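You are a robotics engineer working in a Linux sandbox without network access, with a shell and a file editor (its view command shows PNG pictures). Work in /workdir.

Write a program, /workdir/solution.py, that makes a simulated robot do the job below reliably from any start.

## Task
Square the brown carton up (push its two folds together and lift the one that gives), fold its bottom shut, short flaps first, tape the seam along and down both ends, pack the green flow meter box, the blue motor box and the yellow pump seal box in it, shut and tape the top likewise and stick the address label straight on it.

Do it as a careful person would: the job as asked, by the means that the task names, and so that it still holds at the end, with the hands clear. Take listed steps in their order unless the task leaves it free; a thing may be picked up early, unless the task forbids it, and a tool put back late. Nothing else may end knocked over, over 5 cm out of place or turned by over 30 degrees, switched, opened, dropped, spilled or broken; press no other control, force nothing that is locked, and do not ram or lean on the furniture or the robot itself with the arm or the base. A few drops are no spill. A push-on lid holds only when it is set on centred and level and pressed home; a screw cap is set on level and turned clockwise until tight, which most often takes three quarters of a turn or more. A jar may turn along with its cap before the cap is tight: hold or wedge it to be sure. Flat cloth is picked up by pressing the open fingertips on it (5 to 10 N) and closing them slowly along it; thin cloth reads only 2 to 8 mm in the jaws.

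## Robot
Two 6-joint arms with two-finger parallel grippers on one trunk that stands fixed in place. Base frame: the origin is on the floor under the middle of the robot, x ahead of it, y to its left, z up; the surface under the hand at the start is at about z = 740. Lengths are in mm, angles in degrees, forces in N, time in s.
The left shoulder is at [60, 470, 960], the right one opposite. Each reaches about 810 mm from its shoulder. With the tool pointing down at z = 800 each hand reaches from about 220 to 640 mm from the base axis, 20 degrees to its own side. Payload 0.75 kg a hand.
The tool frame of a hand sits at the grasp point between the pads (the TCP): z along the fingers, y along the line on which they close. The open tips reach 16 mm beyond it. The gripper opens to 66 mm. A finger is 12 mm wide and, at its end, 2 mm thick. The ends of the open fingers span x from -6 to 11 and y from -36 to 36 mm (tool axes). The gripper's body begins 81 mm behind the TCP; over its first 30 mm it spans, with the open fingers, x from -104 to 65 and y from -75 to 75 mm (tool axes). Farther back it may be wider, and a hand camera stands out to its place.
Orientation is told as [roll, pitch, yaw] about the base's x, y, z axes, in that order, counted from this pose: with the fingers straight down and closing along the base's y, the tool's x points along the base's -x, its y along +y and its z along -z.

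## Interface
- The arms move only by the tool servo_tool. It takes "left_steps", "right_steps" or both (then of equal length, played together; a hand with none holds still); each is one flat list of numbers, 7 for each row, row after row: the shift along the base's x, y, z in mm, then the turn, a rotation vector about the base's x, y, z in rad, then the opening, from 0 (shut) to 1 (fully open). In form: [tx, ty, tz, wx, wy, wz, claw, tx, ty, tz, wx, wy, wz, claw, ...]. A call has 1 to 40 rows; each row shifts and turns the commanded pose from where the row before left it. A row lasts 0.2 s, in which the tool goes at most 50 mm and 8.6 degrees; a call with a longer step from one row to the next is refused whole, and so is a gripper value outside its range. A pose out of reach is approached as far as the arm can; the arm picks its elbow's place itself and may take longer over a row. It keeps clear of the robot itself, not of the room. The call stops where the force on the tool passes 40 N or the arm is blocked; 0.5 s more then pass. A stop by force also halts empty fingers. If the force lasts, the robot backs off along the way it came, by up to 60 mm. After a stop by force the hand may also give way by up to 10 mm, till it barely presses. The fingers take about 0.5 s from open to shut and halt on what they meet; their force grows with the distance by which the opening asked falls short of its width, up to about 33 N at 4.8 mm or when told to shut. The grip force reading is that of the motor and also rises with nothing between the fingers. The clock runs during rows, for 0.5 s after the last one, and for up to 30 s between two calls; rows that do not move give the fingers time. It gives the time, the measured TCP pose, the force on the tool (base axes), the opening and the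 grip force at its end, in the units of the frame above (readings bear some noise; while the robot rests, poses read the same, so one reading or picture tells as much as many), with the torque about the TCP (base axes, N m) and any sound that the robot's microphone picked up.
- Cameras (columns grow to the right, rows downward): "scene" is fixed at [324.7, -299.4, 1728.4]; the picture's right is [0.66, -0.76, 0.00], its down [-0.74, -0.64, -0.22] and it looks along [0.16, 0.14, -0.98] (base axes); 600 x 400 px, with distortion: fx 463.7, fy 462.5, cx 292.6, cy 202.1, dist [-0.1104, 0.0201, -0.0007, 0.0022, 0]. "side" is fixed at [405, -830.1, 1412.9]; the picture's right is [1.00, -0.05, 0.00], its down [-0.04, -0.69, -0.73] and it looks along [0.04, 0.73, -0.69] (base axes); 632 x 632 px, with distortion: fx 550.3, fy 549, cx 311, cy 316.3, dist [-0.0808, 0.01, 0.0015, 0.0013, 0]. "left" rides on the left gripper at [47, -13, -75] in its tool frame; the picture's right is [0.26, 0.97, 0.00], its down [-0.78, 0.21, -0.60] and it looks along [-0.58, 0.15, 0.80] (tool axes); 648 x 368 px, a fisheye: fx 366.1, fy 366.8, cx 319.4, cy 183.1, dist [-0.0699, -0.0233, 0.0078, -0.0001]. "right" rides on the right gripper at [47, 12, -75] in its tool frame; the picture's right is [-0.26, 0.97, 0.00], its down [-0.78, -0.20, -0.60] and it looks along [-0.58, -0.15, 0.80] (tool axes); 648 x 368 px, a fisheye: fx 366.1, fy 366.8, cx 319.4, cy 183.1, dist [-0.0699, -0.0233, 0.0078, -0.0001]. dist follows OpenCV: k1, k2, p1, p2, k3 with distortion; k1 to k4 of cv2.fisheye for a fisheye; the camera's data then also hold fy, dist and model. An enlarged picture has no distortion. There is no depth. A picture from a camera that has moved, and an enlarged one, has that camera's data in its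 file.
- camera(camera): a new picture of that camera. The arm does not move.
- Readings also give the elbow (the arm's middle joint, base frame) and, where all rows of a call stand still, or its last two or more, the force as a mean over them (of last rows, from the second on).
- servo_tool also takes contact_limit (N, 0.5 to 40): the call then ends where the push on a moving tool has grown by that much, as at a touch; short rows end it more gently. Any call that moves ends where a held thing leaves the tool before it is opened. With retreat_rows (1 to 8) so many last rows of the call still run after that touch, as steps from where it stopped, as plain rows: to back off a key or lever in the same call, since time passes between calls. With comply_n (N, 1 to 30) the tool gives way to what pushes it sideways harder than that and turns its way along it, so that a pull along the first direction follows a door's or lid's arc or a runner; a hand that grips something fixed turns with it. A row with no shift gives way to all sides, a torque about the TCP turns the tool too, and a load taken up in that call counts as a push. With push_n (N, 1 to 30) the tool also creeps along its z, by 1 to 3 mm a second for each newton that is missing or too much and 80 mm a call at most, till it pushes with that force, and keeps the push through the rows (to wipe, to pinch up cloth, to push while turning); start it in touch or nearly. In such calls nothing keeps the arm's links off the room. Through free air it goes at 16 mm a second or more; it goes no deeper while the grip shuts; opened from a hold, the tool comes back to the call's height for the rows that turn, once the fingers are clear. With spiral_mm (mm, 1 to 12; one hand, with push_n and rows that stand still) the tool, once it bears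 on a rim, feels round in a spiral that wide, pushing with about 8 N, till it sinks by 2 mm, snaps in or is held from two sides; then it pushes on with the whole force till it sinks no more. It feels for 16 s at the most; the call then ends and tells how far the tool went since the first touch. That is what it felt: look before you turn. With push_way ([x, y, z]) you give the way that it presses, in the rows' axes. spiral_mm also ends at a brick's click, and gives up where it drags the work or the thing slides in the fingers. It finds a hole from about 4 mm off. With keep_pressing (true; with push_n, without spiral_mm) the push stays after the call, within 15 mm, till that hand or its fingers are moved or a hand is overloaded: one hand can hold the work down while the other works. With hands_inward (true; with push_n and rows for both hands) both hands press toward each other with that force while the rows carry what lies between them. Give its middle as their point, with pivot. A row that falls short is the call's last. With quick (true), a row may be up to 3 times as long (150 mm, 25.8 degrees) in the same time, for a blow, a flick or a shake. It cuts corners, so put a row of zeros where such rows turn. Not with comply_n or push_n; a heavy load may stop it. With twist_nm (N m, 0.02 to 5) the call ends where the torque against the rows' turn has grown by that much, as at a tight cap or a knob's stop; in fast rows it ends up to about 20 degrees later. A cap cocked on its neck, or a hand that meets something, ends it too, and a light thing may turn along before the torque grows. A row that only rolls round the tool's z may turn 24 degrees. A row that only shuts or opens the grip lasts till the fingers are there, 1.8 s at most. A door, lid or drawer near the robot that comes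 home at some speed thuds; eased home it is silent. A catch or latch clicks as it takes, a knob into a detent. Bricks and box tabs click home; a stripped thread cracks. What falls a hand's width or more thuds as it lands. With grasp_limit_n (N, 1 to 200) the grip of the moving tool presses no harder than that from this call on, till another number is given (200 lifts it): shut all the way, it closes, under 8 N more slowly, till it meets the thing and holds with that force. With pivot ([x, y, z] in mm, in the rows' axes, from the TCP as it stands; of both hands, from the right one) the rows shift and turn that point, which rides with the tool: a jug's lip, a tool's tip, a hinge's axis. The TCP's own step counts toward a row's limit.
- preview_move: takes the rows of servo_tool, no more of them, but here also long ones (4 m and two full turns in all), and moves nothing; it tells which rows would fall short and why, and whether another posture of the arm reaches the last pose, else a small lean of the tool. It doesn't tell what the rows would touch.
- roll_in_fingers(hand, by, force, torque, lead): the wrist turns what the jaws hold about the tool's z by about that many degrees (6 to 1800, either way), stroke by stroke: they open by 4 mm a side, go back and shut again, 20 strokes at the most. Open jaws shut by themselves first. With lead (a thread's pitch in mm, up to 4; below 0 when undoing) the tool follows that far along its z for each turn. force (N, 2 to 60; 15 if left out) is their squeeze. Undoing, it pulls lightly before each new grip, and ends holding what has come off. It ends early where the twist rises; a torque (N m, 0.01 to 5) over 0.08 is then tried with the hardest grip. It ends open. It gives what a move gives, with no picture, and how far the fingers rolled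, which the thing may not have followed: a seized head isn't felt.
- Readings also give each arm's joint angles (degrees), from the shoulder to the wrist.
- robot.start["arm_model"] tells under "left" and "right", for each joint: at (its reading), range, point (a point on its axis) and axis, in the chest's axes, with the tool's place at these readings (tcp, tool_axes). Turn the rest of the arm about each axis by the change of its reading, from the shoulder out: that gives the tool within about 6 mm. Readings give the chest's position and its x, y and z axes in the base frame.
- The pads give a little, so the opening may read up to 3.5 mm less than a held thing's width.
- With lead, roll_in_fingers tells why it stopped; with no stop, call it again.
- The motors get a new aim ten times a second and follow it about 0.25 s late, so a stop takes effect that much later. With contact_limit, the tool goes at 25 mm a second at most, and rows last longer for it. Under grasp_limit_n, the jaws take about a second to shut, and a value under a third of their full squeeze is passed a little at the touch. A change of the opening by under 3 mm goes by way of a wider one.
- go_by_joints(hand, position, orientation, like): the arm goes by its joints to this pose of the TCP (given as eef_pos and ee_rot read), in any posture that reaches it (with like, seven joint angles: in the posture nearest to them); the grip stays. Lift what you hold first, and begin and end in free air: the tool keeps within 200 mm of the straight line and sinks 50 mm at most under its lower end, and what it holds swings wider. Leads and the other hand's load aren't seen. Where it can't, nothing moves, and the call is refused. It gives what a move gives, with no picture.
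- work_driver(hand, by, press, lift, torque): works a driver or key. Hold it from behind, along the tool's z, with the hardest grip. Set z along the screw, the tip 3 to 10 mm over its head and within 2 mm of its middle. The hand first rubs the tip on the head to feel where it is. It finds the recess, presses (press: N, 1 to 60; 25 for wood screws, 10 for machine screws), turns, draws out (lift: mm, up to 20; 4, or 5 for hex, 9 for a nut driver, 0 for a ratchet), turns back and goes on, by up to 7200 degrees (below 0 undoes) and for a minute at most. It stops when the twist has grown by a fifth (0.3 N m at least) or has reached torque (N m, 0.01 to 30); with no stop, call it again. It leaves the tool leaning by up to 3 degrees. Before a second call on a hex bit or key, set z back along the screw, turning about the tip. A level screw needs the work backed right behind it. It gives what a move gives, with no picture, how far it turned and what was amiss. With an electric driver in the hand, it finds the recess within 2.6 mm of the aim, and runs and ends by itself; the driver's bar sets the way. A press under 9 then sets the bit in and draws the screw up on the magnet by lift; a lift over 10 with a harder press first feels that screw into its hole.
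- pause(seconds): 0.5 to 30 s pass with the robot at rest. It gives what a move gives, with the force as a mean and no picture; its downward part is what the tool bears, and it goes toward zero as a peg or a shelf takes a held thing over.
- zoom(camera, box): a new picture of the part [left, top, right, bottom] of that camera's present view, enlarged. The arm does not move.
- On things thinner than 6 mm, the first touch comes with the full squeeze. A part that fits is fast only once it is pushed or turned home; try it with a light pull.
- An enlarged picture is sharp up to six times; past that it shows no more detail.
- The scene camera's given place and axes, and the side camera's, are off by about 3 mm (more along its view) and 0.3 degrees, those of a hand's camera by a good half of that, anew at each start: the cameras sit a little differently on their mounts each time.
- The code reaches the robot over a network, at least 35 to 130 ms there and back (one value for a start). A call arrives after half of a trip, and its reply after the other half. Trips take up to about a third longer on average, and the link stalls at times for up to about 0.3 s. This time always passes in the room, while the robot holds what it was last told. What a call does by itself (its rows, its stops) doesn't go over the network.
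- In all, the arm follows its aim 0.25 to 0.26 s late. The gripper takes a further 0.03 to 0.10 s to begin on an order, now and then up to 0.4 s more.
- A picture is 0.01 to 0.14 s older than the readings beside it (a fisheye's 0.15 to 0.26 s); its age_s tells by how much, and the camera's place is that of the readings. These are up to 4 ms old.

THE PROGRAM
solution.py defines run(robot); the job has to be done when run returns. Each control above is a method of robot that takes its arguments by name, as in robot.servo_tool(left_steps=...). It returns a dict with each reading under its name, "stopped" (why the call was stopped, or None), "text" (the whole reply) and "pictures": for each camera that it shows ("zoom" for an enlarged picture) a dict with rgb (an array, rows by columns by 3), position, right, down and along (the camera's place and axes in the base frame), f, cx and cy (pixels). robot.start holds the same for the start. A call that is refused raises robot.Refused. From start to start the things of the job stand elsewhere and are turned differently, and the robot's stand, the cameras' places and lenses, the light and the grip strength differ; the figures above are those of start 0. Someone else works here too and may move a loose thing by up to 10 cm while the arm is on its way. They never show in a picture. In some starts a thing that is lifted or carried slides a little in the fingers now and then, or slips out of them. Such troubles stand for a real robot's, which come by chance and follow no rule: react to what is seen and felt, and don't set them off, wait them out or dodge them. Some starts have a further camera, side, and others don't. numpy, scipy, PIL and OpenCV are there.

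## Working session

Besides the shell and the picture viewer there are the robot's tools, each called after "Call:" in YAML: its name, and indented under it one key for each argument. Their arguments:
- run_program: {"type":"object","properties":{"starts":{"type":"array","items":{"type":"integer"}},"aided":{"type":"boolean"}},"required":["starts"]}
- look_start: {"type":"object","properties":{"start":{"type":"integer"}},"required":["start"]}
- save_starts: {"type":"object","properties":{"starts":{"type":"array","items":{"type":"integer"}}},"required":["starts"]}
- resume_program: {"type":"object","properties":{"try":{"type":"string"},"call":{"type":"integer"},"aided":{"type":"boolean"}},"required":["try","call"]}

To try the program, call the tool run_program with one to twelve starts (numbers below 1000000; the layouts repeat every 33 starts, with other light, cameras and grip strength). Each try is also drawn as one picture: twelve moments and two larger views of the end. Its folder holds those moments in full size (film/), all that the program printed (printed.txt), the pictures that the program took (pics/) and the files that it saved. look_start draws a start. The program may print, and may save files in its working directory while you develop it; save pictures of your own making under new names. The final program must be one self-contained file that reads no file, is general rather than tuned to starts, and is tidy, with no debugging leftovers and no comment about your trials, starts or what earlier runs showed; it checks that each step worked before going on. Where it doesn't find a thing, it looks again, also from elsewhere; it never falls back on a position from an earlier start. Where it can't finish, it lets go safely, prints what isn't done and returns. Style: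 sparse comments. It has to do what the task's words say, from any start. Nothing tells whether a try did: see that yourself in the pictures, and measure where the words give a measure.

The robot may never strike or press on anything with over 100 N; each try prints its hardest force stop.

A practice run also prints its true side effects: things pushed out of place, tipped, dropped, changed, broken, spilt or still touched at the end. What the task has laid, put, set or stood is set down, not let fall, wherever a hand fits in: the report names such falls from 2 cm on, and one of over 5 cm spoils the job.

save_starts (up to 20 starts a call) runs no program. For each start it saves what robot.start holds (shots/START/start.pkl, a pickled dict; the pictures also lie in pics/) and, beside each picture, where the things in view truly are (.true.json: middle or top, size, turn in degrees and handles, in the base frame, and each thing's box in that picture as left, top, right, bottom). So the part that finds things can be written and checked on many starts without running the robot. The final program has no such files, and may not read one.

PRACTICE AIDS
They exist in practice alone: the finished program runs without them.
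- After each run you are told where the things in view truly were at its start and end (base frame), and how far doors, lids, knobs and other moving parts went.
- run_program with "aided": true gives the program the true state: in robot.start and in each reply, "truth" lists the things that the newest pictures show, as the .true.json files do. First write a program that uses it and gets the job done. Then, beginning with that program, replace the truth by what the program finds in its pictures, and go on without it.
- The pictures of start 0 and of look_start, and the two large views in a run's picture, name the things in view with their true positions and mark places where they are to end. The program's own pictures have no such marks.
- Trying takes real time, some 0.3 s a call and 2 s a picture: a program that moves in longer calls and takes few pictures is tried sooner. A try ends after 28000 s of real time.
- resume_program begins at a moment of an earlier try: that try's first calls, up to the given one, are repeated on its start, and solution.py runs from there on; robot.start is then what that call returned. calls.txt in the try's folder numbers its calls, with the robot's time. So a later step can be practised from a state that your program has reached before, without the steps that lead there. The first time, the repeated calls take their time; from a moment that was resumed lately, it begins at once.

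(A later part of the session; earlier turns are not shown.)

Call:
run_program:
  starts: [0,1,2,4,11,14,17,23]
  aided: true

```text
start 0: the program ran to its end; ended at 1034 s after 682 calls; force stops 1, the hardest at 42 N; side effects: none; picture: runs/079_start0/film.png
truly, at the start (base frame, mm): brown carton middle [444.0, -203.0, 742.0], turned -72.0 degrees; green flow meter box middle [384.0, -13.0, 759.0], turned 19.0 degrees; brown carton inside top [402.0, -216.0, 823.0], turned -72.0 degrees; blue motor box middle [574.0, -26.0, 760.0], turned -4.0 degrees; yellow pump seal box middle [324.0, 103.0, 754.0], turned 104.0 degrees; address label middle [533.0, 118.0, 815.0], turned -97.0 degrees; label feeder middle [566.0, 113.0, 777.0], turned -97.0 degrees; brown carton left bottom flap middle [353.0, -205.0, 748.0], turned to 0.0 degrees (shut 90.0, open 0.0); brown carton front bottom flap middle [357.0, -230.0, 742.0], turned to 0.0 degrees (shut 90.0, open 0.0); brown carton left wall middle [437.0, -179.0, 748.0], turned to 2.0 degrees (shut 90.0, open 0.0); brown carton left top flap middle [520.0, -152.0, 748.0], turned to 0.0 degrees (shut 90.0, open 0.0); brown carton back bottom flap middle [406.0, -383.0, 751.0], turned to 0.0 degrees (shut 90.0, open 0.0); brown carton front top flap middle [531.0, -175.0, 742.0], turned to 0.0 degrees (shut 90.0, open 0.0); brown carton back wall middle [493.0, -355.0, 751.0], turned to 178.0 degrees (shut 90.0, open 0.0); brown carton right bottom flap middle [417.0, -405.0, 745.0], turned to -0.0 degrees (shut 90.0, open 0.0); brown carton right wall middle [500.0, -379.0, 745.0], turned to 2.0 degrees (shut 90.0, open 0.0)
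truly, at the end (base frame, mm): brown carton middle [519.0, -81.0, 792.0], turned -90.0 degrees; green flow meter box middle [475.0, -132.0, 766.0], turned -92.0 degrees; blue motor box middle [470.0, -32.0, 767.0], turned -93.0 degrees; address label middle [533.0, 118.0, 815.0], turned -97.0 degrees; red tape gun middle [481.0, -619.0, 769.0], turned 37.0 degrees; torn diaphragm middle [370.0, 860.0, 748.0], turned -90.0 degrees
truly, parts that move: brown carton left bottom flap turns from 90 (shut) to 0 (open) degrees: 0 at the start, 0 to 140.9 on the way, 89.8 at the end; brown carton front bottom flap turns from 90 (shut) to 0 (open) degrees: 0 at the start, -1.3 to 90.3 on the way, 90 at the end; brown carton left wall turns from 90 (shut) to 0 (open) degrees: 2 at the start, 2 to 135 on the way, 89.9 at the end; brown carton left top flap turns from 90 (shut) to 0 (open) degrees: 0 at the start, -1.4 to 4.7 on the way, 1.5 at the end; brown carton back bottom flap turns from 90 (shut) to 0 (open) degrees: 0 at the start, -3.2 to 90.3 on the way, 90 at the end; brown carton front top flap turns from 90 (shut) to 0 (open) degrees: 0 at the start, -59.6 to 94.3 on the way, 54.1 at the end; brown carton back wall turns from 90 (shut) to 0 (open) degrees: 178 at the start, 45 to 178 on the way, 90.1 at the end; brown carton right bottom flap turns from 90 (shut) to 0 (open) degrees: -0 at the start, -0 to 140 on the way, 89.8 at the end
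1006s the arm stopped in row 4 (left hand): the force on the tool passed its limit at 42 N (the  ['lay_strip:65', 'lay_strip:1821']
1031s the left hand cannot reach [595. -72. 867.] ['settle:1567', 'approach:1553']
1031s the left hand cannot reach [595. -70. 867.] ['settle:1567', 'approach:1553']
tape2 SystemError('enough') [16, 2017, 14]

start 1: the program ran to its end; ended at 631 s after 396 calls; force stops 7, the hardest at 50 N; side effects: pk gun is still touched; picture: runs/079_start1/film.png
truly, at the start (base frame, mm): brown carton middle [402.0, -171.0, 742.0], turned -79.0 degrees; green flow meter box middle [396.0, 104.0, 759.0], turned 21.0 degrees; brown carton inside top [358.0, -180.0, 823.0], turned -79.0 degrees; blue motor box middle [530.0, -28.0, 760.0], turned 134.0 degrees; yellow pump seal box middle [386.0, 12.0, 754.0], turned -7.0 degrees; address label middle [553.0, 104.0, 815.0], turned -104.0 degrees; brown carton back bottom flap middle [343.0, -346.0, 751.0], turned to 0.0 degrees (shut 90.0, open 0.0); brown carton back wall middle [432.0, -328.0, 751.0], turned to 178.0 degrees (shut 90.0, open 0.0); brown carton front bottom flap middle [312.0, -189.0, 742.0], turned to 0.0 degrees (shut 90.0, open 0.0); brown carton left bottom flap middle [311.0, -163.0, 748.0], turned to 0.0 degrees (shut 90.0, open 0.0); brown carton left wall middle [397.0, -147.0, 748.0], turned to 2.0 degrees (shut 90.0, open 0.0); brown carton back top flap middle [522.0, -311.0, 751.0], turned to 0.0 degrees (shut 90.0, open 0.0); brown carton front top flap middle [491.0, -154.0, 742.0], turned to 0.0 degrees (shut 90.0, open 0.0); brown carton left top flap middle [483.0, -130.0, 748.0], turned to 0.0 degrees (shut 90.0, open 0.0); label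 feeder middle [585.0, 96.0, 777.0], turned -104.0 degrees; red tape gun middle [415.0, -589.0, 769.0], turned 13.0 degrees
truly, at the end (base frame, mm): brown carton middle [433.0, -55.0, 871.0], turned 148.0 degrees; green flow meter box middle [304.0, 155.0, 759.0], turned 48.0 degrees; brown carton inside top [390.0, -124.0, 916.0], turned 148.0 degrees; blue motor box middle [486.0, 210.0, 760.0], turned 57.0 degrees; yellow pump seal box middle [428.0, 132.0, 754.0], turned -122.0 degrees; address label middle [553.0, 104.0, 815.0], turned -104.0 degrees; red tape gun middle [437.0, -590.0, 769.0], turned 11.0 degrees; brown carton back top flap middle [346.0, -193.0, 780.0], turned to 0.7 degrees (shut 90.0, open 0.0); brown carton back wall middle [346.0, -194.0, 871.0], turned to 90.0 degrees (shut 90.0, open 0.0); brown carton left top flap middle [480.0, -181.0, 784.0], turned to 0.0 degrees (shut 90.0, open 0.0)
truly, parts that move: brown carton back bottom flap turns from 90 (shut) to 0 (open) degrees: 0 at the start, -2.5 to 90.3 on the way, 90 at the end; brown carton back wall turns from 90 (shut) to 0 (open) degrees: 178 at the start, 45 to 178 on the way, 90 at the end; brown carton front bottom flap turns from 90 (shut) to 0 (open) degrees: 0 at the start, 0 to 90.3 on the way, 90.3 at the end; brown carton left bottom flap turns from 90 (shut) to 0 (open) degrees: 0 at the start, 0 to 141 on the way, 90 at the end; brown carton left wall turns from 90 (shut) to 0 (open) degrees: 2 at the start, 2 to 135 on the way, 90 at the end; brown carton back top flap turns from 90 (shut) to 0 (open) degrees: 0 at the start, -0.9 to 2.2 on the way, 0.7 at the end; brown carton front top flap turns from 90 (shut) to 0 (open) degrees: 0 at the start, -3.5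 to 1.8 on the way, 0.4 at the end; brown carton left top flap turns from 90 (shut) to 0 (open) degrees: 0 at the start, 0 to 0 on the way, 0 at the end
597s the arm stopped in row 4 (right hand): the force on the tool passed its limit at 49 N (the ['return_gun:1860', 'put_gun:1788']
614s the arm stopped in row 4 (right hand): the force on the tool passed its limit at 49 N (the ['return_gun:1860', 'put_gun:1788']
631s the arm stopped in row 4 (right hand): the force on the tool passed its limit at 45 N (the ['return_gun:1860', 'put_gun:1788']
tape1 SystemError('enough') [16, 2017, 14]

start 2: the program ran to its end; ended at 1054 s after 686 calls; force stops 3, the hardest at 40 N; side effects: pk carton left top is still touched; pk carton back top is still touched; pk carton front top is still touched; picture: runs/079_start2/film.png
truly, at the start (base frame, mm): brown carton middle [437.0, -243.0, 742.0], turned -11.0 degrees; green flow meter box middle [439.0, 201.0, 759.0], turned -140.0 degrees; brown carton inside top [429.0, -287.0, 823.0], turned -11.0 degrees; blue motor box middle [463.0, -39.0, 760.0], turned 143.0 degrees; yellow pump seal box middle [316.0, -53.0, 754.0], turned -109.0 degrees; address label middle [568.0, 113.0, 815.0], turned -72.0 degrees; brown carton left wall middle [413.0, -239.0, 748.0], turned to 2.0 degrees (shut 90.0, open 0.0); brown carton left bottom flap middle [396.0, -324.0, 748.0], turned to 0.0 degrees (shut 90.0, open 0.0); brown carton front bottom flap middle [420.0, -333.0, 742.0], turned to 0.0 degrees (shut 90.0, open 0.0); brown carton left top flap middle [430.0, -153.0, 748.0], turned to 0.0 degrees (shut 90.0, open 0.0); brown carton front top flap middle [455.0, -154.0, 742.0], turned to 0.0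 degrees (shut 90.0, open 0.0); label feeder middle [599.0, 123.0, 777.0], turned -72.0 degrees; brown carton back wall middle [594.0, -274.0, 751.0], turned to 178.0 degrees (shut 90.0, open 0.0); brown carton back bottom flap middle [576.0, -364.0, 751.0], turned to 0.0 degrees (shut 90.0, open 0.0); brown carton back top flap middle [612.0, -185.0, 751.0], turned to 0.0 degrees (shut 90.0, open 0.0)
truly, at the end (base frame, mm): brown carton middle [427.0, -66.0, 792.0], turned -15.0 degrees; blue motor box middle [373.0, -98.0, 767.0], turned -17.0 degrees; yellow pump seal box middle [420.0, -197.0, 761.0], turned 160.0 degrees; address label middle [568.0, 113.0, 815.0], turned -72.0 degrees; brown carton front top flap middle [419.0, -94.0, 871.0], turned to 46.0 degrees (shut 90.0, open 0.0); brown carton left top flap middle [304.0, -117.0, 880.0], turned to 3.3 degrees (shut 90.0, open 0.0); brown carton back top flap middle [382.0, -224.0, 884.0], turned to -1.5 degrees (shut 90.0, open 0.0); brown carton right top flap middle [508.0, -172.0, 880.0], turned to 0.0 degrees (shut 90.0, open 0.0); brown carton left wall middle [301.0, -117.0, 792.0], turned to 90.5 degrees (shut 90.0, open 0.0); brown carton back wall middle [383.0, -223.0, 792.0], turned to 89.5 degrees (shut 90.0, open 0.0); brown carton left bottom flap middle [341.0, -128.0, 745.0], turned to 89.7 degrees (shut 90.0, open 0.0); brown carton front bottom flap middle [416.0, -105.0, 742.0], turned to 90.0 degrees (shut 90.0, open 0.0); brown carton back bottom flap middle [393.0, -184.0, 742.0], turned to 90.0 degrees (shut 90.0, open 0.0); brown carton right wall middle [508.0, -172.0, 792.0], turned to 90.5 degrees (shut 90.0, open 0.0); brown carton right bottom flap middle [469.0, -161.0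, 745.0], turned to 89.7 degrees (shut 90.0, open 0.0); label feeder middle [599.0, 123.0, 777.0], turned -72.0 degrees
truly, parts that move: brown carton left wall turns from 90 (shut) to 0 (open) degrees: 2 at the start, 2 to 135 on the way, 90.5 at the end; brown carton left bottom flap turns from 90 (shut) to 0 (open) degrees: 0 at the start, 0 to 141.5 on the way, 89.7 at the end; brown carton front bottom flap turns from 90 (shut) to 0 (open) degrees: 0 at the start, 0 to 90.3 on the way, 90 at the end; brown carton left top flap turns from 90 (shut) to 0 (open) degrees: 0 at the start, 0 to 3.3 on the way, 3.3 at the end; brown carton front top flap turns from 90 (shut) to 0 (open) degrees: 0 at the start, -56.3 to 46.1 on the way, 46 at the end; brown carton back wall turns from 90 (shut) to 0 (open) degrees: 178 at the start, 45 to 178 on the way, 89.5 at the end; brown carton back bottom flap turns from 90 (shut) to 0 (open) degrees: 0 at the start, -2.6 to 90.3 on the way, 90 at the end; brown carton back top flap turns from 90 (shut) to 0 (open) degrees: 0 at the start, -54.5 to 7.6 on the way, -1.5 at the end
468s a thing slipped out of the fingers ['lay_strip:65', 'lay_strip:1809']
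509s a thing slipped out of the fingers ['lay_strip:65', 'lay_strip:1809']
924s the arm stopped in row 2 (right hand): the force on the tool passed its limit at 40 N (the ['crease_longs:1607', 'go:384']
989s the arm stopped in row 2 (right hand): the force on the tool passed its limit at 40 N (the ['crease_longs:1607', 'go:384']
1054s the arm stopped in row 2 (right hand): the force on the tool passed its limit at 40 N (the ['crease_longs:1607', 'go:384']
shut2 SystemError('enough') [16, 2017, 14]

start 4: the program ran to its end; ended at 549 s after 369 calls; force stops 0; side effects: none; picture: runs/079_start4/film.png
truly, at the start (base frame, mm): brown carton middle [456.0, -287.0, 742.0], turned -15.0 degrees; green flow meter box middle [508.0, 71.0, 759.0], turned 48.0 degrees; brown carton inside top [444.0, -330.0, 823.0], turned -15.0 degrees; blue motor box middle [325.0, -64.0, 760.0], turned -100.0 degrees; yellow pump seal box middle [478.0, -76.0, 754.0], turned 104.0 degrees; address label middle [617.0, -58.0, 815.0], turned -86.0 degrees; brown carton left bottom flap middle [409.0, -365.0, 748.0], turned to 0.0 degrees (shut 90.0, open 0.0); brown carton left wall middle [431.0, -281.0, 748.0], turned to 2.0 degrees (shut 90.0, open 0.0); brown carton front bottom flap middle [433.0, -375.0, 742.0], turned to 0.0 degrees (shut 90.0, open 0.0); brown carton left top flap middle [454.0, -196.0, 748.0], turned to 0.0 degrees (shut 90.0, open 0.0); brown carton front top flap middle [479.0, -199.0, 742.0], turned to 0.0 degrees (shut 90.0, open 0.0); brown carton back bottom flap middle [587.0, -416.0, 751.0], turned to 0.0 degrees (shut 90.0, open 0.0); brown carton back wall middle [610.0, -328.0, 751.0], turned to 178.0 degrees (shut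 90.0, open 0.0); torn diaphragm middle [420.0, 810.0, 748.0], turned -90.0 degrees; brown carton right bottom flap middle [613.0, -418.0, 745.0], turned to -0.0 degrees (shut 90.0, open 0.0); brown carton back top flap middle [633.0, -239.0, 751.0], turned to 0.0 degrees (shut 90.0, open 0.0)
truly, at the end (base frame, mm): brown carton middle [590.0, -197.0, 792.0], turned -49.0 degrees; green flow meter box middle [310.0, 150.0, 759.0], turned 48.0 degrees; brown carton inside top [528.0, -250.0, 748.0], turned -49.0 degrees; blue motor box middle [387.0, 226.0, 760.0], turned -116.0 degrees; yellow pump seal box middle [454.0, 143.0, 754.0], turned -122.0 degrees; address label middle [617.0, -58.0, 815.0], turned -86.0 degrees; red tape gun middle [498.0, -634.0, 769.0], turned 7.0 degrees; brown carton back top flap middle [465.0, -302.0, 884.0], turned to 1.0 degrees (shut 90.0, open 0.0); torn diaphragm middle [420.0, 810.0, 748.0], turned -90.0 degrees; brown carton back wall middle [465.0, -303.0, 792.0], turned to 89.7 degrees (shut 90.0, open 0.0); brown carton right top flap middle [597.0, -331.0, 880.0], turned to -0.3 degrees (shut 90.0, open 0.0)
truly, parts that move: brown carton left bottom flap turns from 90 (shut) to 0 (open) degrees: 0 at the start, 0 to 140.3 on the way, 89.9 at the end; brown carton left wall turns from 90 (shut) to 0 (open) degrees: 2 at the start, 2 to 135 on the way, 90.3 at the end; brown carton front bottom flap turns from 90 (shut) to 0 (open) degrees: 0 at the start, -1.5 to 90.3 on the way, 90.2 at the end; brown carton left top flap turns from 90 (shut) to 0 (open) degrees: 0 at the start, 0 to 0.5 on the way, 0.5 at the end; brown carton front top flap turns from 90 (shut) to 0 (open) degrees: 0 at the start, -2.1 to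 25.4 on the way, 13.4 at the end; brown carton back bottom flap turns from 90 (shut) to 0 (open) degrees: 0 at the start, -2.5 to 90.3 on the way, 90 at the end; brown carton back wall turns from 90 (shut) to 0 (open) degrees: 178 at the start, 45 to 178 on the way, 89.7 at the end; brown carton right bottom flap turns from 90 (shut) to 0 (open) degrees: -0 at the start, -0 to 139 on the way, 89.9 at the end
509s the carton did not turn over []
548s the left hand cannot reach [ 646. -146.  867.] ['settle:1567', 'approach:1553']
548s the left hand cannot reach [ 646. -146.  867.] ['settle:1567', 'approach:1553']
548s the left hand cannot reach [ 646. -146.  867.] ['settle:1567', 'approach:1553']
pack SystemError('enough') [16, 2017, 14]

start 11: the program ran to its end; ended at 387 s after 260 calls; force stops 0; side effects: pk gun is still touched; picture: runs/079_start11/film.png
truly, at the start (base frame, mm): brown carton middle [390.0, -139.0, 742.0], turned -92.0 degrees; green flow meter box middle [351.0, 129.0, 759.0], turned -3.0 degrees; brown carton inside top [346.0, -138.0, 823.0], turned -92.0 degrees; blue motor box middle [428.0, 18.0, 760.0], turned 27.0 degrees; yellow pump seal box middle [437.0, 229.0, 754.0], turned 64.0 degrees; address label middle [561.0, 178.0, 815.0], turned -115.0 degrees; brown carton left bottom flap middle [304.0, -112.0, 748.0], turned to 0.0 degrees (shut 90.0, open 0.0); brown carton front bottom flap middle [299.0, -137.0, 742.0], turned to 0.0 degrees (shut 90.0, open 0.0); brown carton left wall middle [391.0, -114.0, 748.0], turned to 2.0 degrees (shut 90.0, open 0.0); brown carton back bottom flap middle [295.0, -296.0, 751.0], turned to 0.0 degrees (shut 90.0, open 0.0); brown carton back wall middle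 [386.0, -299.0, 751.0], turned to 178.0 degrees (shut 90.0, open 0.0); brown carton left top flap middle [478.0, -116.0, 748.0], turned to 0.0 degrees (shut 90.0, open 0.0); brown carton front top flap middle [482.0, -142.0, 742.0], turned to 0.0 degrees (shut 90.0, open 0.0); label feeder middle [591.0, 165.0, 777.0], turned -115.0 degrees; brown carton back top flap middle [477.0, -301.0, 751.0], turned to 0.0 degrees (shut 90.0, open 0.0)
truly, at the end (base frame, mm): brown carton middle [439.0, -57.0, 871.0], turned 151.0 degrees; green flow meter box middle [351.0, 133.0, 759.0], turned -2.0 degrees; brown carton inside top [400.0, -129.0, 916.0], turned 151.0 degrees; blue motor box middle [489.0, 65.0, 760.0], turned 51.0 degrees; yellow pump seal box middle [437.0, 229.0, 754.0], turned 64.0 degrees; address label middle [561.0, 178.0, 815.0], turned -115.0 degrees; red tape gun middle [247.0, -39.0, 1164.0], turned -32.0 degrees; brown carton right bottom flap middle [343.0, -97.0, 918.0], turned to 90.0 degrees (shut 90.0, open 0.0); brown carton right wall middle [307.0, -78.0, 871.0], turned to 90.4 degrees (shut 90.0, open 0.0); brown carton front bottom flap middle [420.0, -93.0, 922.0], turned to 90.3 degrees (shut 90.0, open 0.0); brown carton back bottom flap middle [382.0, -165.0, 922.0], turned to 90.1 degrees (shut 90.0, open 0.0); brown carton left bottom flap middle [459.0, -161.0, 918.0], turned to 90.0 degrees (shut 90.0, open 0.0); brown carton back wall middle [362.0, -201.0, 871.0], turned to 89.6 degrees (shut 90.0, open 0.0); brown carton right top flap middle [307.0, -78.0, 784.0], turned to 0.0 degrees (shut 90.0, open 0.0); torn diaphragm middle [370.0, 910.0, 748.0], turned -90.0 degrees
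truly, parts that move: brown carton left bottom flap turns from 90 (shut) to 0 (open) degrees: 0 at the start, 0 to 140.7 on the way, 90 at the end; brown carton front bottom flap turns from 90 (shut) to 0 (open) degrees: 0 at the start, 0 to 90.3 on the way, 90.3 at the end; brown carton left wall turns from 90 (shut) to 0 (open) degrees: 2 at the start, 2 to 135 on the way, 90.4 at the end; brown carton back bottom flap turns from 90 (shut) to 0 (open) degrees: 0 at the start, -2.4 to 90.3 on the way, 90.1 at the end; brown carton back wall turns from 90 (shut) to 0 (open) degrees: 178 at the start, 45 to 178 on the way, 89.6 at the end; brown carton left top flap turns from 90 (shut) to 0 (open) degrees: 0 at the start, 0 to 0 on the way, 0 at the end; brown carton front top flap turns from 90 (shut) to 0 (open) degrees: 0 at the start, -0.5 to 2.6 on the way, 2 at the end; brown carton back top flap turns from 90 (shut) to 0 (open) degrees: 0 at the start, -0.9 to 2.6 on the way, 1.5 at the end
386s the right hand cannot reach [ 427. -569.  823.] ['return_gun:1860', 'put_gun:1786']
386s the right hand cannot reach [ 427. -569.  823.] ['return_gun:1860', 'put_gun:1786']
386s the right hand cannot reach [ 427. -569.  823.] ['return_gun:1860', 'put_gun:1786']
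tape1 SystemError('enough') [16, 2017, 14]

start 14: the program ran to its end; ended at 494 s after 327 calls; force stops 0; side effects: none; picture: runs/079_start14/film.png
truly, at the start (base frame, mm): brown carton middle [412.0, -243.0, 742.0], turned -103.0 degrees; green flow meter box middle [513.0, 12.0, 759.0], turned -108.0 degrees; brown carton inside top [369.0, -233.0, 823.0], turned -103.0 degrees; blue motor box middle [300.0, 191.0, 760.0], turned 94.0 degrees; yellow pump seal box middle [389.0, -31.0, 754.0], turned -178.0 degrees; address label middle [603.0, -30.0, 815.0], turned -94.0 degrees; brown carton left bottom flap middle [333.0, -199.0, 748.0], turned to 0.0 degrees (shut 90.0, open 0.0); brown carton left wall middle [418.0, -219.0, 748.0], turned to 2.0 degrees (shut 90.0, open 0.0); brown carton front bottom flap middle [323.0, -222.0, 742.0], turned to 0.0 degrees (shut 90.0, open 0.0); brown carton left top flap middle [503.0, -239.0, 748.0], turned to 0.0 degrees (shut 90.0, open 0.0); brown carton back bottom flap middle [287.0, -378.0, 751.0], turned to 0.0 degrees (shut 90.0, open 0.0); brown carton front top flap middle [501.0, -264.0, 742.0], turned to 0.0 degrees (shut 90.0, open 0.0); brown carton back wall middle [376.0, -399.0, 751.0], turned to 178.0 degrees (shut 90.0, open 0.0); label feeder middle [636.0, -32.0, 777.0], turned -94.0 degrees; brown carton back top flap middle [464.0, -420.0, 751.0], turned to 0.0 degrees (shut 90.0, open 0.0)
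truly, at the end (base frame, mm): brown carton middle [588.0, -351.0, 792.0], turned -74.0 degrees; green flow meter box middle [494.0, 22.0, 759.0], turned -112.0 degrees; brown carton inside top [509.0, -373.0, 748.0], turned -74.0 degrees; blue motor box middle [300.0, 191.0, 760.0], turned 94.0 degrees; yellow pump seal box middle [439.0, 112.0, 754.0], turned 57.0 degrees; address label middle [603.0, -30.0, 815.0], turned -94.0 degrees; brown carton back top flap middle [431.0, -396.0, 884.0], turned to 1.4 degrees (shut 90.0, open 0.0); brown carton right top flap middle [538.0, -476.0, 880.0], turned to -0.2 degrees (shut 90.0, open 0.0); red tape gun middle [485.0, -566.0, 769.0], turned -9.0 degrees; brown carton back wall middle [430.0, -396.0, 792.0], turned to 90.2 degrees (shut 90.0, open 0.0); brown carton right wall middle [538.0, -476.0, 792.0], turned to 89.8 degrees (shut 90.0, open 0.0); brown carton front top flap middle [581.0, -353.0, 883.0], turned to 10.0 degrees (shut 90.0, open 0.0); brown carton left top flap middle [480.0, -271.0, 880.0], turned to 0.9 degrees (shut 90.0, open 0.0); brown carton right bottom flap middle [527.0, -437.0, 746.0], turned to 89.9 degrees (shut 90.0, open 0.0); brown carton back bottom flap middle [470.0, -385.0, 742.0], turned to 90.0 degrees (shut 90.0, open 0.0); brown carton left wall middle [480.0, -271.0, 792.0], turned to 89.8 degrees (shut 90.0, open 0.0)
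truly, parts that move: brown carton left bottom flap turns from 90 (shut) to 0 (open) degrees: 0 at the start, 0 to 140.5 on the way, 89.9 at the end; brown carton left wall turns from 90 (shut) to 0 (open) degrees: 2 at the start, 2 to 135 on the way, 89.8 at the end; brown carton front bottom flap turns from 90 (shut) to 0 (open) degrees: 0 at the start, -1 to 90.3 on the way, 90.2 at the end; brown carton left top flap turns from 90 (shut) to 0 (open) degrees: 0 at the start, 0 to 0.9 on the way, 0.9 at the end; brown carton back bottom flap turns from 90 (shut) to 0 (open) degrees: 0 at the start, -3.1 to 90.3 on the way, 90 at the end; brown carton front top flap turns from 90 (shut) to 0 (open) degrees: 0 at the start, -0.5 to 22.7 on the way, 10 at the end; brown carton back wall turns from 90 (shut) to 0 (open) degrees: 178 at the start, 45 to 178 on the way, 90.2 at the end; brown carton back top flap turns from 90 (shut) to 0 (open) degrees: 0 at the start, -0.3 to 8.7 on the way, 1.4 at the end
453s the carton did not turn over []
490s the left hand cannot reach [ 660. -321.  867.] ['settle:1567', 'approach:1553']
490s the left hand cannot reach [ 660. -321.  867.] ['settle:1567', 'approach:1553']
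490s the left hand cannot reach [ 660. -321.  867.] ['settle:1567', 'approach:1553']
pack SystemError('enough') [16, 2017, 14]

start 17: the program ran to its end; ended at 730 s after 532 calls; force stops 0; side effects: none; picture: runs/079_start17/film.png
truly, at the start (base frame, mm): green flow meter box middle [545.0, 35.0, 759.0], turned -25.0 degrees; brown carton inside top [547.0, -197.0, 823.0], turned -138.0 degrees; blue motor box middle [398.0, 41.0, 760.0], turned -32.0 degrees; yellow pump seal box middle [352.0, 162.0, 754.0], turned 123.0 degrees; address label middle [493.0, 206.0, 815.0], turned -124.0 degrees; label feeder middle [521.0, 188.0, 777.0], turned -124.0 degrees; brown carton back bottom flap middle [397.0, -270.0, 751.0], turned to 0.0 degrees (shut 90.0, open 0.0); brown carton right bottom flap middle [381.0, -290.0, 745.0], turned to -0.0 degrees (shut 90.0, open 0.0); brown carton front bottom flap middle [515.0, -162.0, 742.0], turned to 0.0 degrees (shut 90.0, open 0.0); brown carton back wall middle [459.0, -338.0, 751.0], turned to 178.0 degrees (shut 90.0, open 0.0); brown carton left bottom flap middle [536.0, -148.0, 748.0], turned to 0.0 degrees (shut 90.0, open 0.0); brown carton left wall middle [595.0, -213.0, 748.0], turned to 2.0 degrees (shut 90.0, open 0.0); brown carton back top flap middle [521.0, -405.0, 751.0], turned to 0.0 degrees (shut 90.0, open 0.0)
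truly, at the end (base frame, mm): brown carton middle [437.0, -57.0, 792.0], turned -33.0 degrees; green flow meter box middle [337.0, 342.0, 759.0], turned -121.0 degrees; brown carton inside top [393.0, -126.0, 748.0], turned -33.0 degrees; blue motor box middle [489.0, 61.0, 760.0], turned 70.0 degrees; yellow pump seal box middle [352.0, 162.0, 754.0], turned 123.0 degrees; address label middle [493.0, 206.0, 815.0], turned -124.0 degrees; red tape gun middle [502.0, -591.0, 769.0], turned -5.0 degrees; brown carton back top flap middle [341.0, -211.0, 880.0], turned to -26.1 degrees (shut 90.0, open 0.0)
truly, parts that move: brown carton back bottom flap turns from 90 (shut) to 0 (open) degrees: 0 at the start, -2.5 to 90.3 on the way, 90.1 at the end; brown carton right bottom flap turns from 90 (shut) to 0 (open) degrees: -0 at the start, -0 to 140.4 on the way, 89.9 at the end; brown carton front bottom flap turns from 90 (shut) to 0 (open) degrees: 0 at the start, -1 to 90.3 on the way, 90.2 at the end; brown carton back wall turns from 90 (shut) to 0 (open) degrees: 178 at the start, 45 to 178 on the way, 91.2 at the end; brown carton left bottom flap turns from 90 (shut) to 0 (open) degrees: 0 at the start, 0 to 141.1 on the way, 89.9 at the end; brown carton left wall turns from 90 (shut) to 0 (open) degrees: 2 at the start, 2 to 135 on the way, 88.8 at the end; brown carton back top flap turns from 90 (shut) to 0 (open) degrees: 0 at the start, -56.7 to 2.5 on the way, -26.1 at the end; brown carton front top flap turns from 90 (shut) to 0 (open) degrees: 0 at the start, -57.9 to 1.6 on the way, -26.8 at the end
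618s the green box does not get into the carton ['pack:1172']
674s the green box does not get into the carton ['pack:1172']
730s the green box does not get into the carton ['pack:1172']
pack SystemError('enough') [16, 2017, 14]

start 23: the program ran to its end; ended at 828 s after 553 calls; force stops 0; side effects: none; picture: runs/079_start23/film.png
truly, at the start (base frame, mm): brown carton middle [393.0, -111.0, 742.0], turned -83.0 degrees; green flow meter box middle [318.0, 151.0, 759.0], turned -5.0 degrees; brown carton inside top [349.0, -116.0, 823.0], turned -83.0 degrees; blue motor box middle [423.0, 85.0, 760.0], turned -162.0 degrees; yellow pump seal box middle [320.0, 236.0, 754.0], turned 99.0 degrees; address label middle [525.0, 134.0, 815.0], turned -110.0 degrees; brown carton left bottom flap middle [303.0, -96.0, 748.0], turned to 0.0 degrees (shut 90.0, open 0.0); brown carton left wall middle [390.0, -86.0, 748.0], turned to 2.0 degrees (shut 90.0, open 0.0); brown carton front bottom flap middle [303.0, -121.0, 742.0], turned to 0.0 degrees (shut 90.0, open 0.0); brown carton left top flap middle [477.0, -75.0, 748.0], turned to 0.0 degrees (shut 90.0, open 0.0); brown carton front top flap middle [484.0, -100.0, 742.0], turned to 0.0 degrees (shut 90.0, open 0.0); brown carton back bottom flap middle [322.0, -280.0, 751.0], turned to 0.0 degrees (shut 90.0, open 0.0); brown carton back wall middle [413.0, -269.0, 751.0], turned to 178.0 degrees (shut 90.0, open 0.0); brown carton back top flap middle [503.0, -258.0, 751.0], turned to 0.0 degrees (shut 90.0, open 0.0); label feeder middle [556.0, 123.0, 777.0], turned -110.0 degrees
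truly, at the end (base frame, mm): brown carton middle [445.0, -58.0, 792.0], turned -31.0 degrees; green flow meter box middle [319.0, 136.0, 759.0], turned -134.0 degrees; brown carton inside top [403.0, -128.0, 748.0], turned -31.0 degrees; blue motor box middle [446.0, 165.0, 760.0], turned 149.0 degrees; yellow pump seal box middle [320.0, 236.0, 754.0], turned 99.0 degrees; address label middle [525.0, 134.0, 815.0], turned -110.0 degrees; brown carton left wall middle [311.0, -73.0, 792.0], turned to 90.0 degrees (shut 90.0, open 0.0); brown carton left top flap middle [311.0, -73.0, 880.0], turned to 0.0 degrees (shut 90.0, open 0.0); brown carton front top flap middle [454.0, -42.0, 880.0], turned to -26.0 degrees (shut 90.0, open 0.0); brown carton left bottom flap middle [346.0, -94.0, 746.0], turned to 89.9 degrees (shut 90.0, open 0.0); label feeder middle [556.0, 123.0, 777.0], turned -110.0 degrees; brown carton front bottom flap middle [424.0, -93.0, 742.0], turned to 90.2 degrees (shut 90.0, open 0.0); brown carton back bottom flap middle [381.0, -163.0, 742.0], turned to 90.0 degrees (shut 90.0, open 0.0); brown carton back wall middle [360.0, -198.0, 792.0], turned to 90.0 degrees (shut 90.0, open 0.0); brown carton right bottom flap middle [459.0, -162.0, 746.0], turned to 89.9 degrees (shut 90.0, open 0.0); red tape gun middle [473.0, -530.0, 769.0], turned 10.0 degrees
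truly, parts that move: brown carton left bottom flap turns from 90 (shut) to 0 (open) degrees: 0 at the start, 0 to 141 on the way, 89.9 at the end; brown carton left wall turns from 90 (shut) to 0 (open) degrees: 2 at the start, 2 to 135 on the way, 90 at the end; brown carton front bottom flap turns from 90 (shut) to 0 (open) degrees: 0 at the start, 0 to 90.3 on the way, 90.2 at the end; brown carton left top flap turns from 90 (shut) to 0 (open) degrees: 0 at the start, 0 to 0 on the way, 0 at the end; brown carton front top flap turns from 90 (shut) to 0 (open) degrees: 0 at the start, -56.5 to 1.7 on the way, -26 at the end; brown carton back bottom flap turns from 90 (shut) to 0 (open) degrees: 0 at the start, -3.1 to 90.3 on the way, 90 at the end; brown carton back wall turns from 90 (shut) to 0 (open) degrees: 178 at the start, 45 to 178 on the way, 90 at the end; brown carton back top flap turns from 90 (shut) to 0 (open) degrees: 0 at the start, -52.9 to 3.8 on the way, -24.1 at the end
722s the green box does not get into the carton ['pack:1172']
pack SystemError('stage too long') [16, 2017, 10, 1989, 1171]
```

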